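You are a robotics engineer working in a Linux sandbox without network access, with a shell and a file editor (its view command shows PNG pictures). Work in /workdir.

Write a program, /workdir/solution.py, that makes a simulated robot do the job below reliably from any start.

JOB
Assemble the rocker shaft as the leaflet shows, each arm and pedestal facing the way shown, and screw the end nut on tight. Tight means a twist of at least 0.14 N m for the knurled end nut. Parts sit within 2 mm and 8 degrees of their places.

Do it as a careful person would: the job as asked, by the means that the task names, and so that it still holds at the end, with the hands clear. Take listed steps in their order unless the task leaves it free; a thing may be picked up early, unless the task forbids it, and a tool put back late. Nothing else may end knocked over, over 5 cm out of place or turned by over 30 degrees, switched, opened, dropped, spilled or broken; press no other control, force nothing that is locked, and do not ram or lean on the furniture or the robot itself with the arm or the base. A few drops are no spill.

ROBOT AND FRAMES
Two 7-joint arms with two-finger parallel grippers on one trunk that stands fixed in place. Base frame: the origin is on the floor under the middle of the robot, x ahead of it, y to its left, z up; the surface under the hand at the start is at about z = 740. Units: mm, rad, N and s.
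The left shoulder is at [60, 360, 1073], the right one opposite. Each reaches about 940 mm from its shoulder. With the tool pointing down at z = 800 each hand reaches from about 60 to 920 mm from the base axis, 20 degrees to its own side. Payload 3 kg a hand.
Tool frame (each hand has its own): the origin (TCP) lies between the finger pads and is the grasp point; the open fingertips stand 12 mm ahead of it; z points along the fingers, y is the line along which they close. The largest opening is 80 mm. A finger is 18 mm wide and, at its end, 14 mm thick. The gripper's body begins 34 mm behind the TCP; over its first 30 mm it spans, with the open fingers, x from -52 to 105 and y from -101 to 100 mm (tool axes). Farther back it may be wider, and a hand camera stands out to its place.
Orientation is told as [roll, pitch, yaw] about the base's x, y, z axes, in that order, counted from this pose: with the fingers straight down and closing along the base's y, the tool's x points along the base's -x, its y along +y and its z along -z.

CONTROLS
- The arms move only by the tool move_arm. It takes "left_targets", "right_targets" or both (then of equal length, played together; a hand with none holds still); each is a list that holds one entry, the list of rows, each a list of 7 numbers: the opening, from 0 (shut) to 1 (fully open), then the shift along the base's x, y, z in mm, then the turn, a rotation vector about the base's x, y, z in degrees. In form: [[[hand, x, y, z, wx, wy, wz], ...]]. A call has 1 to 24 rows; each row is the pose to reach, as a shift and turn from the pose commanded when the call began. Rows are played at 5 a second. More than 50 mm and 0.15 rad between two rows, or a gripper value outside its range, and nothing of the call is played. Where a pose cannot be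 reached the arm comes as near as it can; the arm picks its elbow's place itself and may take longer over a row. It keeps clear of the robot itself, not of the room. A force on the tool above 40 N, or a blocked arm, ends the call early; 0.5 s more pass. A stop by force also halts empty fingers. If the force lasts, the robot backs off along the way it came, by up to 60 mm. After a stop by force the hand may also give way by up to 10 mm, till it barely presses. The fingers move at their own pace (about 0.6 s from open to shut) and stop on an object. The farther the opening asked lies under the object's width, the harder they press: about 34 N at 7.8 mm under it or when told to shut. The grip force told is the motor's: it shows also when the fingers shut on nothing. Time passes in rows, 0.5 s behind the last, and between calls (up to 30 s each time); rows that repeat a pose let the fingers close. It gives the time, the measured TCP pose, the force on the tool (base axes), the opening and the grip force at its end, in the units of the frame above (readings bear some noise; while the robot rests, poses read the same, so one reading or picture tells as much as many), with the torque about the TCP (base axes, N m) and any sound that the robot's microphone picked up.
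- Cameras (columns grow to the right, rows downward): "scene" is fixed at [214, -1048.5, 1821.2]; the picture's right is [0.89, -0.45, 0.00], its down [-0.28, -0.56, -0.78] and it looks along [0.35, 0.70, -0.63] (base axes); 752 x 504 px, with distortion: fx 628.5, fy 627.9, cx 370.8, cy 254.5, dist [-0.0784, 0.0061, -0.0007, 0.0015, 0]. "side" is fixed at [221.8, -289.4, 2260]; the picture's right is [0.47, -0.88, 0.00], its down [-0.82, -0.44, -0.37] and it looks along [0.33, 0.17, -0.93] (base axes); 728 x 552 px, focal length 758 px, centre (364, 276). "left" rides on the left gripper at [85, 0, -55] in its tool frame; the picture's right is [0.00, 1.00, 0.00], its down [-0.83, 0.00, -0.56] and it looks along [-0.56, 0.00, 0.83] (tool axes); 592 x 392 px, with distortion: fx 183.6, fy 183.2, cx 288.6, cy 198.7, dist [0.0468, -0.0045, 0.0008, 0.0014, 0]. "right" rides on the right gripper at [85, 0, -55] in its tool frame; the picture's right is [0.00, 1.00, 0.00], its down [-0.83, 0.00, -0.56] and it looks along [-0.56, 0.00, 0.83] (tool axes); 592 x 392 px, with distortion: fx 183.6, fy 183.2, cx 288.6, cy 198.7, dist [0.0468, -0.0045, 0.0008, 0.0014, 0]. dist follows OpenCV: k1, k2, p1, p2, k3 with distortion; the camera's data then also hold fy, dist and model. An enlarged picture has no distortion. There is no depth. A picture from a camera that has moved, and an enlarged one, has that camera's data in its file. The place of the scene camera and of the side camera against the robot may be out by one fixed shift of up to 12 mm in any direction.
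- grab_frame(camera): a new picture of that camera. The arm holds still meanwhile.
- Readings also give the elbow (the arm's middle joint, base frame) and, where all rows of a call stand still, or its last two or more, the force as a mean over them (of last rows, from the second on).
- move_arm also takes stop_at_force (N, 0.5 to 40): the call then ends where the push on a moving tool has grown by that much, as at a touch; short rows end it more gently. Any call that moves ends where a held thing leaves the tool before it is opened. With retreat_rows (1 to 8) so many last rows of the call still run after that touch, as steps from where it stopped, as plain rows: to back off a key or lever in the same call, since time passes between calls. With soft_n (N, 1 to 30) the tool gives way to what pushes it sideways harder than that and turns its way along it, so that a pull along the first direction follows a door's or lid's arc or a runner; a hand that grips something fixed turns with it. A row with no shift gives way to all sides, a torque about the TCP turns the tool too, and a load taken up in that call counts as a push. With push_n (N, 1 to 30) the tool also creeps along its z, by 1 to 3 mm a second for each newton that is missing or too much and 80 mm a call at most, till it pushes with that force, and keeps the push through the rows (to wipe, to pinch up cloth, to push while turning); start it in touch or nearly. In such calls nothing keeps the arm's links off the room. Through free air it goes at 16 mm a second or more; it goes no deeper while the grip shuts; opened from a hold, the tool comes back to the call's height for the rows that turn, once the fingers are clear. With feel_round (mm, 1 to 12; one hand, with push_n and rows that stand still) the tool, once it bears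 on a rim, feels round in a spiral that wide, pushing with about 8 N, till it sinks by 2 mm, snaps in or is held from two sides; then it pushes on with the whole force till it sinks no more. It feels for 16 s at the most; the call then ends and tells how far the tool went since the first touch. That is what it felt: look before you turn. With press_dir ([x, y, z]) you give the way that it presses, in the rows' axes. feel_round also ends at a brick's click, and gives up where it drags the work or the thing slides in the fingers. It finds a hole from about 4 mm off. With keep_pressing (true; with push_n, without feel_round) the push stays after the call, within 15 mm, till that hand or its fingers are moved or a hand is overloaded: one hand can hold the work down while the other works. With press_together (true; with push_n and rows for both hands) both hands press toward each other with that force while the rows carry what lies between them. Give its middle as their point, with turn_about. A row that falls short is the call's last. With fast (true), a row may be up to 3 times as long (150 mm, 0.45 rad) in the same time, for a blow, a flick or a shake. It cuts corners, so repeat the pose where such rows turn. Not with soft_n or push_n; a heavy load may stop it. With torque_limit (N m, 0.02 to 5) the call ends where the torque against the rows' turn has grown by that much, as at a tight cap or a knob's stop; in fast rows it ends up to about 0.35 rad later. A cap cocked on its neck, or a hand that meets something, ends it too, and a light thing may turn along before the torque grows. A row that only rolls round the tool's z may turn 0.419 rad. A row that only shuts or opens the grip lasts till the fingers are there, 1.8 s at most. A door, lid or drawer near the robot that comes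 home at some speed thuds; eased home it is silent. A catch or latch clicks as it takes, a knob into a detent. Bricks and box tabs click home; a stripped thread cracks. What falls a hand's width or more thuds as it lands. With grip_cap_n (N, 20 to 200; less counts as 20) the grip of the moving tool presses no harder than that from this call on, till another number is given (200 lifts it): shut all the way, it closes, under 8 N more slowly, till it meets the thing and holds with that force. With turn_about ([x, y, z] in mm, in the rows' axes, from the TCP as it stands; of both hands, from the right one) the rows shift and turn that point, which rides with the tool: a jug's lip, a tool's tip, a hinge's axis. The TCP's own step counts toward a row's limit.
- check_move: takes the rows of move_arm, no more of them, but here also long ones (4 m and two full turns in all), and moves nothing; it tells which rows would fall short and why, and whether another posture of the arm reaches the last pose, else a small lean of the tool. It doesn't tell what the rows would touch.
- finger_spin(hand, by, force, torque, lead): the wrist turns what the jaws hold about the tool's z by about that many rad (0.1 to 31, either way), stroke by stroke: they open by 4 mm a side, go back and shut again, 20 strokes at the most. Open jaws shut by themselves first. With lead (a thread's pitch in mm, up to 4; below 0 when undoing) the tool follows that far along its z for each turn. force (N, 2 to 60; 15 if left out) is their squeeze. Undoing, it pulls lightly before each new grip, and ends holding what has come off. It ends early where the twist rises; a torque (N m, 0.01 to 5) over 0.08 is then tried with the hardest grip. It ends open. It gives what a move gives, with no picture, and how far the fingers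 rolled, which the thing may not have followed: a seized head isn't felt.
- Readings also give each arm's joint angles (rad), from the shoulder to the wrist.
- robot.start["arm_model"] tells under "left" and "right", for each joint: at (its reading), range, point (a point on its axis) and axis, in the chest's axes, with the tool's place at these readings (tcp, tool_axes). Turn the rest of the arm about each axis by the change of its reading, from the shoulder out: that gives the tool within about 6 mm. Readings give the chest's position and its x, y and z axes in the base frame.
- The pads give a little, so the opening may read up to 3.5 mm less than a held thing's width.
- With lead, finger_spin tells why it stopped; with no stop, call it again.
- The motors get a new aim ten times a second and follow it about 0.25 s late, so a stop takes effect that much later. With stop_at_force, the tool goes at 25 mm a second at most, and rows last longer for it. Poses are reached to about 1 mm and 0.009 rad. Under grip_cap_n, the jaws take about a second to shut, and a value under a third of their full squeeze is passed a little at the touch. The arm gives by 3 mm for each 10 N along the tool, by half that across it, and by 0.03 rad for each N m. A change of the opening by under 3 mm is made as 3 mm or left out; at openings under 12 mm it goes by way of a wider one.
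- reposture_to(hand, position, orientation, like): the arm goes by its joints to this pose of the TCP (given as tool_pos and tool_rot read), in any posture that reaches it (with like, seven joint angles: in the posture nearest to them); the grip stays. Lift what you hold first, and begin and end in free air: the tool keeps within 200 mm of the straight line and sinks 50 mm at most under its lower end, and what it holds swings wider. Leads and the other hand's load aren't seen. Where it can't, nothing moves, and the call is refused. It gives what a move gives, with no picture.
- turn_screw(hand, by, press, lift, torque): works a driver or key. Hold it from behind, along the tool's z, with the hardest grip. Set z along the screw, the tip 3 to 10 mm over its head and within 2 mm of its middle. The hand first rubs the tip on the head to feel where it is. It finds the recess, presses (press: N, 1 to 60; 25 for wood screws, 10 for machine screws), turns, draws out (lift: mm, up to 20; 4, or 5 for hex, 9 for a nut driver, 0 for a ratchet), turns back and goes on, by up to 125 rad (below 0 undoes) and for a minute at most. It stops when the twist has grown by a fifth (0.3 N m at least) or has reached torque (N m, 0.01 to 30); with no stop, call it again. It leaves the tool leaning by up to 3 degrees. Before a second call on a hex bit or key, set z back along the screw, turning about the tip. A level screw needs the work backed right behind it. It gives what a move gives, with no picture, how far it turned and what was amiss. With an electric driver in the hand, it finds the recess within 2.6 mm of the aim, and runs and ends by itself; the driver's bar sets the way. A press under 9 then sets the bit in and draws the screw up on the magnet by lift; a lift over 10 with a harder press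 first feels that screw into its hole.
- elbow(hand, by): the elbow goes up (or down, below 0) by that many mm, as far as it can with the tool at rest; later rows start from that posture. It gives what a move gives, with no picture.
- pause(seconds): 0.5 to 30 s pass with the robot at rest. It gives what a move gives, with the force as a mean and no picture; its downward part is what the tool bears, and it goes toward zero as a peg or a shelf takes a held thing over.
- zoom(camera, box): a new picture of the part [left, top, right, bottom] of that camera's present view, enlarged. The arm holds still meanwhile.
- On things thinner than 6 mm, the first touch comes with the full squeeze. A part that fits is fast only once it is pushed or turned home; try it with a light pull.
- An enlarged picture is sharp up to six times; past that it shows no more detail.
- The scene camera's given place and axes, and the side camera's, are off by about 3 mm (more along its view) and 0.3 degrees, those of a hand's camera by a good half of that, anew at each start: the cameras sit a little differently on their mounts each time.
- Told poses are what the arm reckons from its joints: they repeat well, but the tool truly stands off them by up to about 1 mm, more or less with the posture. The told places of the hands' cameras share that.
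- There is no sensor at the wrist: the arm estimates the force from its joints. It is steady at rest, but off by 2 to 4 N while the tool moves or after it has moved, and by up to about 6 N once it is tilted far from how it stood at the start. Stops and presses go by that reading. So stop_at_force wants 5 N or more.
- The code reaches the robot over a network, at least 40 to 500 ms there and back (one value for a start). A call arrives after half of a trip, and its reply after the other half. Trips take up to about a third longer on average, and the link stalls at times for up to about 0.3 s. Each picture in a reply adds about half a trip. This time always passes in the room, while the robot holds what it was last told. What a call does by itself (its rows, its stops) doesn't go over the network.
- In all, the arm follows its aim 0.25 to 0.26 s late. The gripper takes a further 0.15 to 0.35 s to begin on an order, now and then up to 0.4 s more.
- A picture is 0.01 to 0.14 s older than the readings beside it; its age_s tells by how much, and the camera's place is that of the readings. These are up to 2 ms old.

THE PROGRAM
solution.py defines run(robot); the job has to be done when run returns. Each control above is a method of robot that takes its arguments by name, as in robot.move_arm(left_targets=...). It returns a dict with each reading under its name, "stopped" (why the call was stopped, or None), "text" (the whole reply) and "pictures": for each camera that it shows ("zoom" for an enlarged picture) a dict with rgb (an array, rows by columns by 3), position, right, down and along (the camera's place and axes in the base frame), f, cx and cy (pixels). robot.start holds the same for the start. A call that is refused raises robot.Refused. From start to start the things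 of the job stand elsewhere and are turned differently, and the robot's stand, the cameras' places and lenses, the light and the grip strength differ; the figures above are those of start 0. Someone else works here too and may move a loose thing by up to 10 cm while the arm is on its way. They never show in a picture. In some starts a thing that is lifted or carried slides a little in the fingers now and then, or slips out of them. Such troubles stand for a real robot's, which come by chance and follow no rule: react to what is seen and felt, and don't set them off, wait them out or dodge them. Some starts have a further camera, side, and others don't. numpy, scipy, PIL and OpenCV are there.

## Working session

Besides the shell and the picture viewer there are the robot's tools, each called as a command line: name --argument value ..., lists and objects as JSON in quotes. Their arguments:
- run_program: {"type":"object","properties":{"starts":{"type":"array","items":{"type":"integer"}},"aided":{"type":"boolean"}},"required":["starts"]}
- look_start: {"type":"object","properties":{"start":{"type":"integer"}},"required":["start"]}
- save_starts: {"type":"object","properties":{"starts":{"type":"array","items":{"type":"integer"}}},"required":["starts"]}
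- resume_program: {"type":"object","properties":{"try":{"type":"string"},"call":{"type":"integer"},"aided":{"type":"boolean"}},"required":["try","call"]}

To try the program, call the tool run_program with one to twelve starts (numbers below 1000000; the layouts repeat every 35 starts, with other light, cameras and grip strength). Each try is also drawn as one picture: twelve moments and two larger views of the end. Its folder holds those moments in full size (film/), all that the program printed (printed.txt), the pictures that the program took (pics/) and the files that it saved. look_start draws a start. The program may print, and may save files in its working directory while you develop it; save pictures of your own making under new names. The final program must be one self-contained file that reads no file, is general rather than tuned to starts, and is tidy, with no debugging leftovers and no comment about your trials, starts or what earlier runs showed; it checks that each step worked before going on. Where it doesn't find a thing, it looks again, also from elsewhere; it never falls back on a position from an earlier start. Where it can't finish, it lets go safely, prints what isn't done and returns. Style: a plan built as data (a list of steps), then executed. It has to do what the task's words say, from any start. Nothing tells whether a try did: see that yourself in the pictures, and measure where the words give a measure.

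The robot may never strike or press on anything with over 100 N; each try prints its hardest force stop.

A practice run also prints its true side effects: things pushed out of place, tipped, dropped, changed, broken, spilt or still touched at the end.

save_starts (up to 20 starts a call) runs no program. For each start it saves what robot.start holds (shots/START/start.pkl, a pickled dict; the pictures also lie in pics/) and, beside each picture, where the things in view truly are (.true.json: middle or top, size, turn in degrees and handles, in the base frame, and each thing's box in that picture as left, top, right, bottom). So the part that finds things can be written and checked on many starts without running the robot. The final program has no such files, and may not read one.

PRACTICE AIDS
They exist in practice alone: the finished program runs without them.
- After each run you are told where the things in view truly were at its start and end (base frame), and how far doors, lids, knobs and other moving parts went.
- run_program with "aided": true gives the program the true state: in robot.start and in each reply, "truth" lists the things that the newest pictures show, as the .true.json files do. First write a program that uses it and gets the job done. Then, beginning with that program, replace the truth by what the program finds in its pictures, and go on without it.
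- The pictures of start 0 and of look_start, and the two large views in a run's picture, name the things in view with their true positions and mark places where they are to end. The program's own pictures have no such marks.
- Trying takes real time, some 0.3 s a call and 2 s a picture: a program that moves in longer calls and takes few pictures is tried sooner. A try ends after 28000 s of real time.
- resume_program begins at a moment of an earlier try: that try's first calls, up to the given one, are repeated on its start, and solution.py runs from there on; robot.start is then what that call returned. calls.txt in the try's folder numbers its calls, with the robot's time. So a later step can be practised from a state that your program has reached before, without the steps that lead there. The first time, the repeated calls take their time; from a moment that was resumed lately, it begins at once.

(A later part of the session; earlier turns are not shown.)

```bash
cd /workdir && wc src/* && cat src/a_base* src/b_shapes*
```

```text
  115   415  3243 src/a_base.py
  212  1282  9409 src/b_shapes.py
  355  2359 18426 src/c_vision.py
  103   838  5655 src/d_kin.py
  301  2127 15955 src/e_plan.py
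  177   918  8537 src/f_hand.py
  555  3107 27048 src/g_job.py
 1818 11046 88273 total
"""Assembles the rocker shaft: finds each part, threads it on the shaft and screws the nut on.

Lengths are in mm and poses are 4 x 4 matrices in the base frame. A part's own frame has its
origin in the middle of the bore's lower end and z along the bore; on the shaft its x points
at the guide and its y to the left.
"""
import copy
import itertools
from dataclasses import dataclass, field, replace

import cv2
import numpy as np
from scipy.spatial.transform import Rotation

TABLE = 740.0
OPEN = 80.0
HANDS = ("left", "right")
UP = np.array([0.0, 0.0, 1.0])


# ------------------------------------------------------------------------------------ geometry

def frame(position=(0, 0, 0), yaw=0.0, pitch=0.0, roll=0.0):
    """A pose from a position and angles in degrees."""
    pose = np.eye(4)
    pose[:3, :3] = Rotation.from_euler("xyz", [roll, pitch, yaw], degrees=True).as_matrix()
    pose[:3, 3] = position
    return pose


def tool_frame(position=(0, 0, 0), yaw=0.0, pitch=0.0, roll=0.0):
    """A tool pose. At zero angles the fingers point down; a positive pitch lifts the camera."""
    return frame(position, yaw, pitch, roll) @ np.diag([-1.0, 1.0, -1.0, 1.0])


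def tool_frames(angles):
    """Tool poses at the origin for many rows of yaw, pitch and roll."""
    poses = np.tile(np.eye(4), (len(angles), 1, 1))
    poses[:, :3, :3] = Rotation.from_euler("ZYX", angles, degrees=True).as_matrix() * (-1, 1, -1)
    return poses


def grid(*axes):
    return np.array(list(itertools.product(*axes)), float)


def shifted(pose, shift):
    moved = np.array(pose, float)
    moved[..., :3, 3] += shift
    return moved


def raised(poses, z):
    """The poses, lifted to at least that height."""
    higher = np.array(poses)
    higher[..., 2, 3] = np.maximum(higher[..., 2, 3], z)
    return higher


def apply(pose, points):
    return np.asarray(points, float) @ pose[:3, :3].T + pose[:3, 3]


def inverse(pose):
    return np.linalg.inv(pose)


def nudged(pose, step):
    """The pose after a shift and a turn (a rotation vector in rad), both in its own axes."""
    delta = np.eye(4)
    delta[:3, :3] = Rotation.from_rotvec(step[3:]).as_matrix()
    delta[:3, 3] = step[:3]
    return pose @ delta


def difference(start, end):
    """The step that nudges one pose onto another."""
    delta = inverse(start) @ end
    return np.r_[delta[:3, 3], Rotation.from_matrix(delta[:3, :3]).as_rotvec()]


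def heading(pose):
    return float(np.degrees(np.arctan2(pose[1, 0], pose[0, 0])))


def lean(pose):
    """The angle in degrees between a pose's z and the vertical, either way up."""
    return np.degrees(np.arccos(np.minimum(1.0, np.abs(pose[..., 2, 2]))))


def tilt(pose):
    """The angle in degrees between a pose's z and straight up."""
    return np.degrees(np.arccos(np.clip(pose[..., 2, 2], -1, 1)))


def wrapped(degrees):
    return (degrees + 180.0) % 360.0 - 180.0


def norm(vectors):
    return np.linalg.norm(vectors, axis=-1)


def dot(first, second):
    return np.sum(first * second, axis=-1)


def unit(vectors):
    return vectors / np.maximum(norm(vectors)[..., None], 1e-9)


def gap(first, second):
    """The level distance between two poses."""
    return float(norm(first[:2, 3] - second[:2, 3]))

# -------------------------------------------------------------------------------------- shapes

@dataclass(eq=False)
class Shape:
    """Convex solids, given by their corners, and the edges drawn on their faces."""

    solids: list
    rims: list = field(default_factory=list)

    def moved(self, pose):
        return Shape([apply(pose, solid) for solid in self.solids],
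                     [(apply(pose, rim), pose[:3, :3] @ facing) for rim, facing in self.rims])

    def corners(self, pose):
        return apply(pose, np.vstack(self.solids))


def box(xs, ys, zs):
    return grid(xs, ys, zs)


def circle(radius, z, x=0.0, y=0.0):
    angles = np.linspace(0, 2 * np.pi, 32, endpoint=False)
    return np.c_[x + radius * np.cos(angles), y + radius * np.sin(angles), np.full(32, z)]


def cylinder(radius, zs, x=0.0, y=0.0):
    return np.vstack([circle(radius, z, x, y) for z in zs])


def end_rims(height, *radii):
    """Circles on both ends of a part, each with the way that it faces."""
    return [(circle(radius, z), way * UP) for radius in radii for z, way in ((0, -1), (height, 1))]


ARM = Shape([
    cylinder(13, (0, 18)),
    np.r_[box((-9, 9), (10,), (3, 15)), box((-3.5, 5.3), (35,), (4, 14))],
    cylinder(5.7, (3, 15), 2.4, 40.5),
    np.r_[box((-9, 9), (-10,), (3, 15)), box((-6, 5), (-22,), (4, 14))],
    *(cylinder(radius, xs, 9, -27)[:, ::-1]
      for radius, xs in ((6.5, (-7, 5)), (5.4, (-11.5, -7)), (2.9, (-17.5, 12.2))))],
    end_rims(18, 8.35, 11.7))
PEDESTAL = Shape([
    cylinder(14, (0, 22)),
    box((0, 22), (-12, 12), (1, 21)),
    box((21.3, 30), (-21, 21), (0, 22))], end_rims(22, 8.3))
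WASHER = Shape([cylinder(14, (0, 3))], end_rims(3, 8.4))
SPRING = Shape([np.r_[cylinder(11.4, (1.8, 22.2)), cylinder(10.3, (0.3, 23.7))]],
               [(circle(8.9, z), way * UP) for z, way in ((1.5, -1), (22.5, 1))])
NUT = Shape([cylinder(12.8, (0, 14.5)), np.r_[cylinder(11.8, (14.5, 16.5)), circle(10.3, 18)]],
            [(circle(5, 0), -UP), (circle(12.3, 0), -UP), (circle(10.3, 18), UP)])

# The stand's frame is on the table, under the shaft.
PLATE_TOP, FIRST_SEAT, GUIDE_TOP, SHOULDER, TIP = 8.0, 34.0, 173.0, 186.0, 202.0
PLATE = Shape([box((-55, 63), (-70, 70), (0, PLATE_TOP))])
SHAFT = Shape([
    cylinder(8, (FIRST_SEAT, SHOULDER)),
    np.r_[circle(8, SHOULDER), circle(5, SHOULDER + 3)],
    np.r_[cylinder(5, (SHOULDER, TIP - 2)), circle(3.3, TIP)]])
SHAFT_END = Shape([np.r_[cylinder(5.05, (3, 12.5)), circle(3.6, 14.5)]],    # from the shoulder up
                  [(circle(radius, z), UP) for radius, z in ((8, -0.75), (6.2, 1.25), (3.6, 14.5))])
TOWER = Shape([
    cylinder(20, (PLATE_TOP, 30)),
    box((31, 38), (-40, 53), (PLATE_TOP, GUIDE_TOP)),
    box((15, 38), (36, 47), (PLATE_TOP, GUIDE_TOP + 2)),
    box((18, 38), (-34, -24), (PLATE_TOP, GUIDE_TOP + 2))] + SHAFT.solids)
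STAND = Shape(PLATE.solids + TOWER.solids)
BOLTS = Shape([cylinder(7, (PLATE_TOP, 13), x, y) for x in (-43, 53) for y in (-58, 58)]
              + [box((-28, -20), (-4, 4), (15, 23))])

# A peg of the washers' rack with its share of the board, from the washer on it.
PEG = Shape([cylinder(11, (-15, 0)), cylinder(7, (0, 3)), cylinder(45, (-15, -11))])


@dataclass
class Card:
    """A leaning card. Its frame leans with it and starts where its face would meet the table."""

    half_width: float
    span: tuple     # where its face begins and ends
    slope: float    # in degrees from the vertical
    place: tuple    # about where it stands from the shaft

    def margin(self):
        """A band along the lower edge of its face and some way up both sides."""
        edge, low = self.half_width, self.span[0]
        return Shape([box((0, 0.1), (-edge, edge), (low, low + 8)),
                      *(box((0, 0.1), (way * edge, way * (edge - 7)), (low, low + 60)) for way in (-1, 1))])

    def bulk(self):
        """The card with the prop behind it and the ledge that a raised card stands on."""
        ys = (-self.half_width, self.half_width)
        heel = apply(frame(pitch=-self.slope), box((200,), ys, (0,)))
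        ledge = [box((-12, 0), ys, (-4, 12))] if self.span[0] else []
        return Shape([np.r_[box((0,), ys, self.span), heel]] + ledge)


CARDS = (Card(210, (0, 304), 29.4, (140, 290, 0)), Card(180, (17, 313), 20.8, (175, -260, 0)))

# The edges of the black pads' sides that face the camera, in the tool frame, with the jaws open.
PADS = Shape([], [(box((9,), way * np.array(ys), zs), np.array([1.0, 0.0, 0.0])) for way in (-1, 1)
                  for ys, zs in (((40, 49), (9,)), ((42, 49), (-6.2,)), ((49.3,), (-5, 8)))])


def gripper(width):
    """What the hand's camera sees of the gripper, in the tool frame."""
    solids = [box((-25, 25), (-105, 105), (-60, -34))]
    for way in (-1, 1):
        inner, outer = way * width / 2, way * (width / 2 + 14.2)
        solids.append(box((-9, 9), (inner, outer), (-6.2, 9)))
        solids.append(np.r_[box((-9, 9), (inner + way * 6, outer + way * 2), (-6,)),
                            box((-11, 11), (inner + way * 6, outer + way * 14), (-36,))])
    return Shape(solids)


@dataclass(eq=False)
class Kind:
    """A kind of part."""

    name: str
    shape: Shape
    colour: str
    height: float
    hold: float             # how far behind its middle the TCP takes it
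    grips: list             # ways to grip it: the jaws' turn, their middle's x, its width there, their skew
    probes: np.ndarray      # where it shows its colour when it is on the shaft
    spots: tuple = ()       # where on its top a fingertip can slide it about
    sides: tuple = ()       # how else it can lie: which way is down, in its own frame
    steady: float = 35.0    # the tilt from which it falls back upright
    roll: float = 14.0      # by how much the jaws may lean sideways when they only move it aside
    facing: bool = False    # whether its turn on the shaft matters
    two_faced: bool = False  # whether it is the same either way up
    perch: float = 0.0      # how high above the table it is kept

    def middle(self, pose):
        return apply(pose, (0, 0, self.height / 2))

    def bottom(self, pose):
        return self.shape.corners(pose)[:, 2].min()

    def resting(self, pose):
        """The pose, shifted so that the part lies on z = 0 with its middle over the origin."""
        return shifted(pose, np.r_[-self.middle(pose)[:2], -self.bottom(pose)])

    def rests(self):
        """The ways that it can lie, beginning with how it is kept."""
        turns = [Rotation.align_vectors([-UP], [down])[0].as_rotvec() for down in (-UP, *self.sides)]
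        rests = [self.resting(nudged(np.eye(4), np.r_[0, 0, 0, turn])) for turn in turns]
        return [frame((0, 0, self.perch))] * bool(self.perch) + rests

    def upset(self, pose):
        """By how many degrees it is from standing upright."""
        return lean(pose) if self.two_faced else tilt(pose)


def round_grips(width):
    return [(turn, 0, width, 0) for turn in range(0, 360, 12)]


ARM_TRAITS = dict(
    grips=[(turn, 0, 26, skew) for turn in (-90, 90) for skew in range(-36, 37, 9)],
    probes=box((-8, -5), (-10, 10), (6, 9, 12)),
    spots=((0, 0, 18), (-1, -27, 15), (2.4, 40, 15)),
    sides=((0, 0, 1), (-1, 0.25, 0), (1, 0.125, 0)), steady=70, facing=True)
PEDESTAL_TRAITS = dict(
    grips=[(turn, x, width, skew) for turn, x, width in ((0, 0, 28), (180, 0, 28), (-90, 8, 44), (90, 8, 44))
           for skew in range(-27, 28, 9)],
    probes=circle(11.2, 22)[7:26],
    spots=((0, 0, 22), (-10, 0, 22), (0, 10, 22), (0, -10, 22), (26, 16, 22), (26, -16, 22)),
    sides=((1, 0, 0), (-0.3, 1, 0)), facing=True, two_faced=True)
KINDS = {kind.name: kind for kind in (
    Kind("red arm", ARM, "red", 18, 7, **ARM_TRAITS),
    Kind("blue arm", ARM, "blue", 18, 7, **ARM_TRAITS),
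    Kind("pedestal", PEDESTAL, "grey", 22, 8, **PEDESTAL_TRAITS),
    Kind("washer", WASHER, "brass", 3, 6.5, round_grips(28), circle(11.5, 3)[7:26],
         spots=((0, 0, 3),), two_faced=True, perch=15),
    Kind("spring", SPRING, "grey", 24, 8, round_grips(23), box((-10,), (-4, -2, 0, 2, 4), range(12, 23, 2)),
         sides=((1, 0, 0),), steady=15, roll=26, two_faced=True),
    Kind("end nut", NUT, "grey", 18, 9, round_grips(26),
         np.r_[box((-9,), (-9, -8, 8, 9), (6, 10, 14)), circle(7, 18)[6:27:2]],
         spots=((0, 0, 18),), sides=((0, 0, 1), (1, 0, 0), (1, 0, 0.67)), roll=0))}


@dataclass(eq=False)
class Part:
    kind: Kind
    pose: np.ndarray

    def is_upright(self):
        return self.kind.upset(self.pose) < 20

    def is_perched(self):
        return self.kind.perch > 0 and self.pose[2, 3] > TABLE + 12

    def is_thin(self):
        """Whether the fingertips have to touch what it lies on to get hold of it."""
        return self.kind.perch > 0 and not self.is_perched()

    def is_on_edge(self):
        return self.kind.shape is ARM and lean(self.pose) > 45

    def place(self):
        """The point on the table under its middle."""
        return np.r_[self.kind.middle(self.pose)[:2], TABLE]

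    def spots(self):
        """Where a fingertip can press on it to slide it about."""
        top = self.kind.shape.solids[0] if self.kind.spots else np.zeros((0, 3))
        if self.is_upright() or not len(top):
            return apply(self.pose, np.reshape(self.kind.spots, (-1, 3)))
        return np.r_[self.place()[:2], apply(self.pose, top)[:, 2].max()][None]
```

```bash
cd /workdir && cat src/e_plan*
```

```text
# ------------------------------------------------------------------------------------ planning

SAFE_Z = 995.0      # a TCP this high carries any part over the shaft
ROOMY = 20.0        # more clearance than this counts as the same
TIGHT = 9.0         # with less clearance than this, the arm feels its way
OUT_OF_REACH = -99.0    # stands for the clearance of a pose that the arm can't take
EASY = 9.0          # a way that costs no more than this needs no improving
PITCHES = (0, -9, 10, -18, 20, -26, 30, 42, 54)
STEEP_PITCHES = (-26, -18, 0, 42, 54, 59, 64)


class Room:
    """What the robot has to keep clear of, as boxes with rounded upright edges."""

    def __init__(self, things):
        self.boxes = []
        for shape, pose in things:
            for solid in shape.solids:
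                low, high = solid.min(0), solid.max(0)
                half = (high - low) / 2
                rounding = half[0] if len(solid) > 8 and abs(half[0] - half[1]) < 0.01 else 0.0
                bounds = apply(pose, box(*zip(low, high)))
                self.boxes.append((bounds.min(0), bounds.max(0), pose @ frame(low + half),
                                   half - (rounding, rounding, 0), rounding))
        self.boxes.sort(key=lambda entry: -entry[1][2])

    def clearance(self, balls):
        """For each set of balls, the least distance to anything. Small balls may skim the table."""
        flat = balls.reshape(-1, 4)
        x, y, z, radius = flat.T
        least = np.clip((z - radius - TABLE) * np.where(radius > 5, 1, 1e3), -ROOMY, ROOMY)
        spans = np.array([x - radius, x + radius, y - radius, y + radius, z - radius])
        index = np.arange(len(flat))
        for low, high, pose, half, rounding in self.boxes:
            kept = spans[4] < high[2] + ROOMY
            if kept.sum() < 0.7 * len(kept):
                spans, index = spans[:, kept], index[kept]
            near = index[(spans[0] < high[0] + ROOMY) & (spans[1] > low[0] - ROOMY) & (spans[4] < high[2] + ROOMY)
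                         & (spans[2] < high[1] + ROOMY) & (spans[3] > low[1] - ROOMY)]
            beyond = np.maximum(np.abs((flat[near, :3] - pose[:3, 3]) @ pose[:3, :3]) - half, 0)
            level = np.maximum(np.hypot(beyond[:, 0], beyond[:, 1]) - rounding, 0)
            least[near] = np.minimum(least[near], np.hypot(level, beyond[:, 2]) - radius[near])
        return least.reshape(balls.shape[:-1]).min(-1, initial=ROOMY)

    def check(self, arm, poses, opening, load=None):
        """The clearance at each tool pose, far below zero out of reach, and the arm's strain there."""
        joints, reached, forearm = arm.solve(poses)
        clearance = np.where(reached, self.clearance(forearm), OUT_OF_REACH)
        balls = arm.hand_balls(opening) if load is None else np.r_[arm.hand_balls(opening), load]
        open_question = clearance > -8
        clearance[open_question] = np.minimum(clearance[open_question],
                                              self.clearance(placed(balls, poses[open_question])))
        return clearance, arm.strain(joints)

    def cost(self, arm, poses, opening):
        """How awkward it is to come straight down to each pose; infinite where it can't be done."""
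        clearance, strain = self.check(arm, poses, opening)
        possible = (clearance > 1) & arm.solve(raised(poses, SAFE_Z))[1]
        return np.where(possible, 12 / np.maximum(clearance, 1) + strain, np.inf)

    def shows(self, cameras, point):
        """Whether each hand camera has a free view of a point on the table, ahead of the fingers."""
        eyes, shares = cameras[:, :3, 3], np.linspace(0, 1, 25)[:, None]
        ray = point + 12 * UP + shares * (eyes - point - 12 * UP)[:, None]
        cone = np.dstack([ray, np.minimum(18 * (1 - shares), ray[..., 2:] - TABLE - 27)])
        x, y, z = np.einsum("ni,nij->jn", point - eyes, cameras[:, :3, :3])
        return (self.clearance(cone) > 0) & (np.abs(x) < 0.9 * z) & (-0.75 * z < y) & (y < 0.15 * z)

    def route(self, arm, start, goal, opening, load=None, shaft=None):
        """Tool poses that go up and across until they are over the goal; or None."""
        best, most, astray = None, 1.0, not arm.solve(start[None])[1][0]
        for stops in courses(arm, start, goal, load is not None, shaft):
            across = np.concatenate([stops[:1], *(arm.line(*ends, 15) for ends in zip(stops, stops[1:]))])
            clearance = self.check(arm, across, opening, load)[0]
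            least = clearance[astray * np.argmax(clearance > OUT_OF_REACH):].min()
            if least > most:
                best, most = stops, least
            if most > TIGHT:
                break
        if best is None:
            return None
        return np.concatenate([arm.line(*ends, 40 if load is None else 25) for ends in zip([start, *best], best)])


def courses(arm, start, goal, loaded, shaft):
    """Rows of poses by which a hand may pass from over one pose to over another, the simplest first.

    A load stays as low as is clear, and for the shaft it rises only when it is near.
    """
    ends = np.array([start, goal])
    if shaft is not None and gap(start, shaft) > 150:
        sides = unit((start - shaft)[:3, 3] * (1, 1, 0)), np.array([-1, 0, 0])
        for z, side in itertools.product((800, 860), sides):
            foot = shifted(goal, (shaft - goal)[:3, 3] + 140 * side)
            yield np.array([*raised([start, foot], z), raised(foot, goal[2, 3]), goal])
    is_short = gap(start, goal) < 40 and norm(difference(start, goal)[3:]) < 0.3
    for z in (0, 800, 860, ends[:, 2, 3].max()) * bool(is_short or loaded) + (SAFE_Z, 1040, 1090):
        yield raised(ends, z)
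    level = shifted(tool_frames(arm.angles(ends) * (1, 0, 0)), ends[:, :3, 3])
    for z in (860, SAFE_Z):
        yield raised([start, *level, goal], z)
    for z, x, turns in itertools.product((1020, 1090), (620, 540, 460), (ends, level)):
        middle = (x, ends[:, 1, 3].mean(), z)
        yield raised([start, *shifted(turns, middle - ends[:, :3, 3]), goal], SAFE_Z)


def load_balls(shape, pose):
    """Small balls that mark out a shape."""
    points = np.vstack([solid[::max(1, len(solid) // 12)] for solid in shape.solids])
    return np.c_[apply(pose, points), np.full(len(points), 1)]


def cheapest(ways):
    return min(filter(None, ways), key=lambda way: way.cost, default=None)


@dataclass
class Lookout:
    """A place from which a hand can look at something."""

    cost: float
    hand: "Hand"
    pose: np.ndarray


def lookout(room, hand, point, heights):
    """The best place from which a hand can look at a point on the table; or None."""
    yaw, ahead, z = grid(range(-180, 180, 30), (0, 60, 120, 180, 250), heights).T
    poses = tool_frames(np.c_[yaw, 0 * yaw, 0 * yaw])
    poses[:, :3, 3] = point + (ahead[:, None] - 85) * poses[:, :3, 0]
    poses[:, 2, 3] = z
    cameras = poses @ hand.mount
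    costs = 4 * room.cost(hand.arm, poses, hand.opening) + np.abs(yaw) / 60 + hand.effort(poses)
    costs += norm(cameras[:, :3, 3] - point) / 60 + 3 * np.abs(ahead / (z - TABLE) - 0.4)
    costs[~room.shows(cameras, point)] = np.inf
    return Lookout(costs.min(), hand, poses[costs.argmin()]) if np.isfinite(costs.min()) else None


@dataclass
class Grasp:
    """A way to take a part, and where it is to be let go."""

    cost: float
    hand: "Hand"
    part: Part
    pose: np.ndarray        # the tool's pose at the grasp
    opening: float          # the jaws' opening on the way down
    width: float            # the part's width between the pads
    held: np.ndarray        # the part's pose in the tool frame, once the pads have squared it
    target: np.ndarray = None


def grasps(room, hand, part, pitches=PITCHES, rough=False):
    """The ways in which a hand can take a part, the best first. A rough grasp may turn or tilt it."""
    kind = part.kind
    rolls = np.unique(np.linspace(-1, 1, 5) * kind.roll * (rough and not part.is_thin()))
    number, pitch, roll = grid(range(len(kind.grips)), (0,) if part.is_thin() else pitches, rolls).T
    turn, x, width, skew = np.array(kind.grips, float)[np.int32(number)].T
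    closing = tool_frames(np.c_[turn, 0 * x, 0 * x])[:, :3, 1] @ part.pose[:3, :3].T
    yaw = np.degrees(np.arctan2(-closing[:, 0], closing[:, 1])) + skew
    poses = tool_frames(np.c_[yaw, pitch, roll])
    poses = shifted(poses, apply(part.pose, np.c_[x, 0 * x, 0 * x + kind.height / 2]) - kind.hold * poses[:, :3, 2])
    floor = kind.bottom(part.pose) - kind.perch * part.is_perched()
    poses = raised(poses, floor + 3 - (poses[:, 2, :3] @ box((-9, 9), (-33, 33), (12,)).T).min(1))
    usable = np.abs(closing[:, 2]) < (0.35 if kind.shape is PEDESTAL else 0.15)
    usable &= np.abs(skew) <= (0 if lean(part.pose) > 20 else 90 if rough else 18 if kind.shape is ARM else 9)
    costs, openings = np.full(len(poses), np.inf), width + 16
    for size, spare in itertools.product(set(width), (16, 8)):
        chosen = np.flatnonzero(usable & (width == size))
        cost = room.cost(hand.arm, poses[chosen], size + spare) + (16 - spare) / 4
        openings[chosen[cost < costs[chosen]]] = size + spare
        costs[chosen] = np.minimum(cost, costs[chosen])
    costs += np.abs(pitch) / 8 + np.abs(roll) / 4 + np.abs(skew) / 9 + width / 20 + hand.effort(poses)
    for i in np.argsort(costs)[:np.isfinite(costs).sum()]:
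        held = inverse(tool_frame(poses[i, :3, 3], yaw[i], pitch[i])) @ part.pose
        yield Grasp(costs[i], hand, part, poses[i], openings[i], width[i], held)


def transfer(room, ways, targets, bias):
    """The best of these grasps that can bring the part to one of the targets, which each add a cost."""
    best = None
    for grasp in ways:
        if best and best.cost < grasp.cost + 1.5:
            break
        drops, arm = targets @ inverse(grasp.held), grasp.hand.arm
        costs = room.cost(arm, drops, grasp.width + 4) + np.abs(arm.angles(drops)[:, 0]) / 150 + bias
        costs += grasp.hand.reluctance(drops)
        if np.isfinite(costs.min()):
            best = cheapest([best, replace(grasp, cost=grasp.cost + costs.min(), target=targets[costs.argmin()])])
    return best


def tumble(room, hand, part, places):
    """The best grasp that sets an upset part down on its feet, or a nut on its side on the way there."""
    kind, best = part.kind, None
    turns = tool_frames(grid(range(-180, 180, 30), range(-52, 87, 6), (0,)))
    for grasp in grasps(room, hand, part, STEEP_PITCHES):
        if best and best.cost < grasp.cost + 3:
            break
        poses = turns @ grasp.held
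        tilts = kind.upset(poses)
        halfway = (kind.shape is NUT and tilt(part.pose) > 150) & (np.abs(tilts - 90) < 12)
        chosen = np.flatnonzero(halfway | (tilts < kind.steady))
        if len(chosen):
            rests = np.array([kind.resting(pose) for pose in poses[chosen]])
            targets = np.concatenate([shifted(rests, place + lift * UP) for place in places for lift in (0, 3)])
            bias = (np.where(halfway, np.abs(tilts - 90), tilts) / 8 + 4 * np.abs(turns[:, 0, 2]))[chosen]
            best = cheapest([best, transfer(room, [grasp], targets, np.resize(np.r_[bias, bias + 1.5], len(targets)))])
    return best


@dataclass
class Slide:
    """A way to slide a part over the table under one fingertip."""

    cost: float
    hand: "Hand"
    part: Part
    pose: np.ndarray        # the tool's pose at the touch
    shift: np.ndarray
    opening: float = OPEN


def has_room(room, part, shifts):
    """Whether a part would bump into nothing after each of the shifts."""
    marks = load_balls(part.kind.shape, part.pose)
    marks[:, 2] = part.kind.bottom(part.pose) + 3
    return room.clearance(marks + shifts[:, None] @ np.eye(3, 4)) > min(2.0, room.clearance(marks) - 0.1)


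def free_runs(room, part):
    """Straight runs, as rows of shifts, along which a part can slide without a bump."""
    for angle in np.radians(range(0, 360, 15)):
        shifts = np.outer(np.arange(12, 150, 12), (np.cos(angle), np.sin(angle), 0))
        yield shifts[:np.cumprod(has_room(room, part, shifts)).sum()]


def touches(room, hand, spots, press):
    """Roomy tool poses that press a corner of the open jaws on one of the spots, and how awkward each is."""
    tries = grid(range(-180, 180, 12), range(-48, 73, 12), range(-60, 61, 12), range(len(spots)))
    jitter, found = np.random.default_rng(0).normal(size=(1200, 4)) * (1, 1, 1, 0), []
    for spread in (5, 2.5, 0):
        turns = tool_frames(tries[:, :3])
        corners = box((-9, 9), (-54, -40, 40, 54), (12,)) @ turns[:, :3, :3].transpose(0, 2, 1)
        weights = np.exp(corners @ press - (corners @ press).max(1, keepdims=True))[..., None]
        poses = shifted(turns, spots[np.int32(tries[:, 3])] - (weights * corners).sum(1) / weights.sum(1))
        clearance, awkward = room.check(hand.arm, poses, OPEN)
        awkward += np.abs(tries[:, 1:3]).sum(1) / 30 + 3 * (tries[:, 3] > 0) + hand.effort(poses)
        clearance[~hand.arm.solve(raised(poses, SAFE_Z))[1]] = OUT_OF_REACH
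        best = np.argsort(awkward - clearance)[:200]
        found += [(poses[i], awkward[i]) for i in best if clearance[i] > 1.5]
        tries = np.repeat(tries[best], 6, 0) + spread * jitter
    return np.reshape([pose for pose, _ in found], (-1, 4, 4)), np.array([awkward for _, awkward in found])


def slides(room, hand, part, runs, spots=None, press=-UP):
    """For each place along these runs to which a fingertip on a part can go, the best way to do so."""
    poses, awkward = touches(room, hand, part.spots() - 3 * UP if spots is None else spots, press)
    starts = room.check(hand.arm, poses, OPEN)[0]
    for shifts in runs:
        alive, least = np.arange(len(poses)), starts
        for shift in shifts:
            least = np.minimum(least, room.check(hand.arm, shifted(poses[alive], shift), OPEN)[0])
            alive, least = alive[least > 1.5], least[least > 1.5]
            if not len(alive):
                break
            costs = 36 / least + awkward[alive]
            yield Slide(costs.min(), hand, part, poses[alive[costs.argmin()]], shift)


def best_slide(room, hands, part):
    """The slide after which a part is easiest to take, else the one that ends nearest to such a place."""
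    def trouble(shift):
        there = Part(part.kind, shifted(part.pose, shift))
        grasp = cheapest(next(grasps(room, hand, there, rough=True), None) for hand in hands)
        return grasp.cost if grasp else np.inf

    options = [slide for hand in hands for slide in slides(room, hand, part, free_runs(room, part))]
    shifts = grid(range(-140, 21, 20), range(-140, 141, 20), (0,))
    shifts = shifts[has_room(room, part, shifts)]
    shifts = shifts[np.argsort(norm(shifts))[:70 * bool(options)]]
    troubles = np.array([trouble(shift) for shift in shifts])
    options.sort(key=lambda slide: slide.cost / 2 + np.min(troubles + norm(shifts - slide.shift) / 3, initial=99))
    return cheapest(replace(slide, cost=slide.cost / 2 + min(
        trouble(slide.shift), 10 + np.min(troubles + norm(shifts - slide.shift) / 3, initial=99)))
        for slide in options[:12])


def nudge(room, hands, part, spot, press):
    """The best way to bring a fingertip down before a spot on a part and press it level; or None."""
    run = np.array([-back * press + lift * UP for back, lift in ((12, 0), (24, 0), (24, 30), (24, 60), (24, 100), (24, 150))])
    way = cheapest(slide for hand in hands for slide in slides(room, hand, part, [run], spot[None], press)
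                   if slide.shift[2] == run[-1, 2])
    return way and replace(way, shift=run[1])


def push_over(room, hands, part):
    """The best slide that tips an arm from its edge onto its lower face; or None."""
    run = np.outer((14, 28), unit(-part.pose[:3, 2] * (1, 1, 0)))
    return cheapest(slide for hand in hands for slide in slides(room, hand, part, [run]) if norm(slide.shift) > 20)
```

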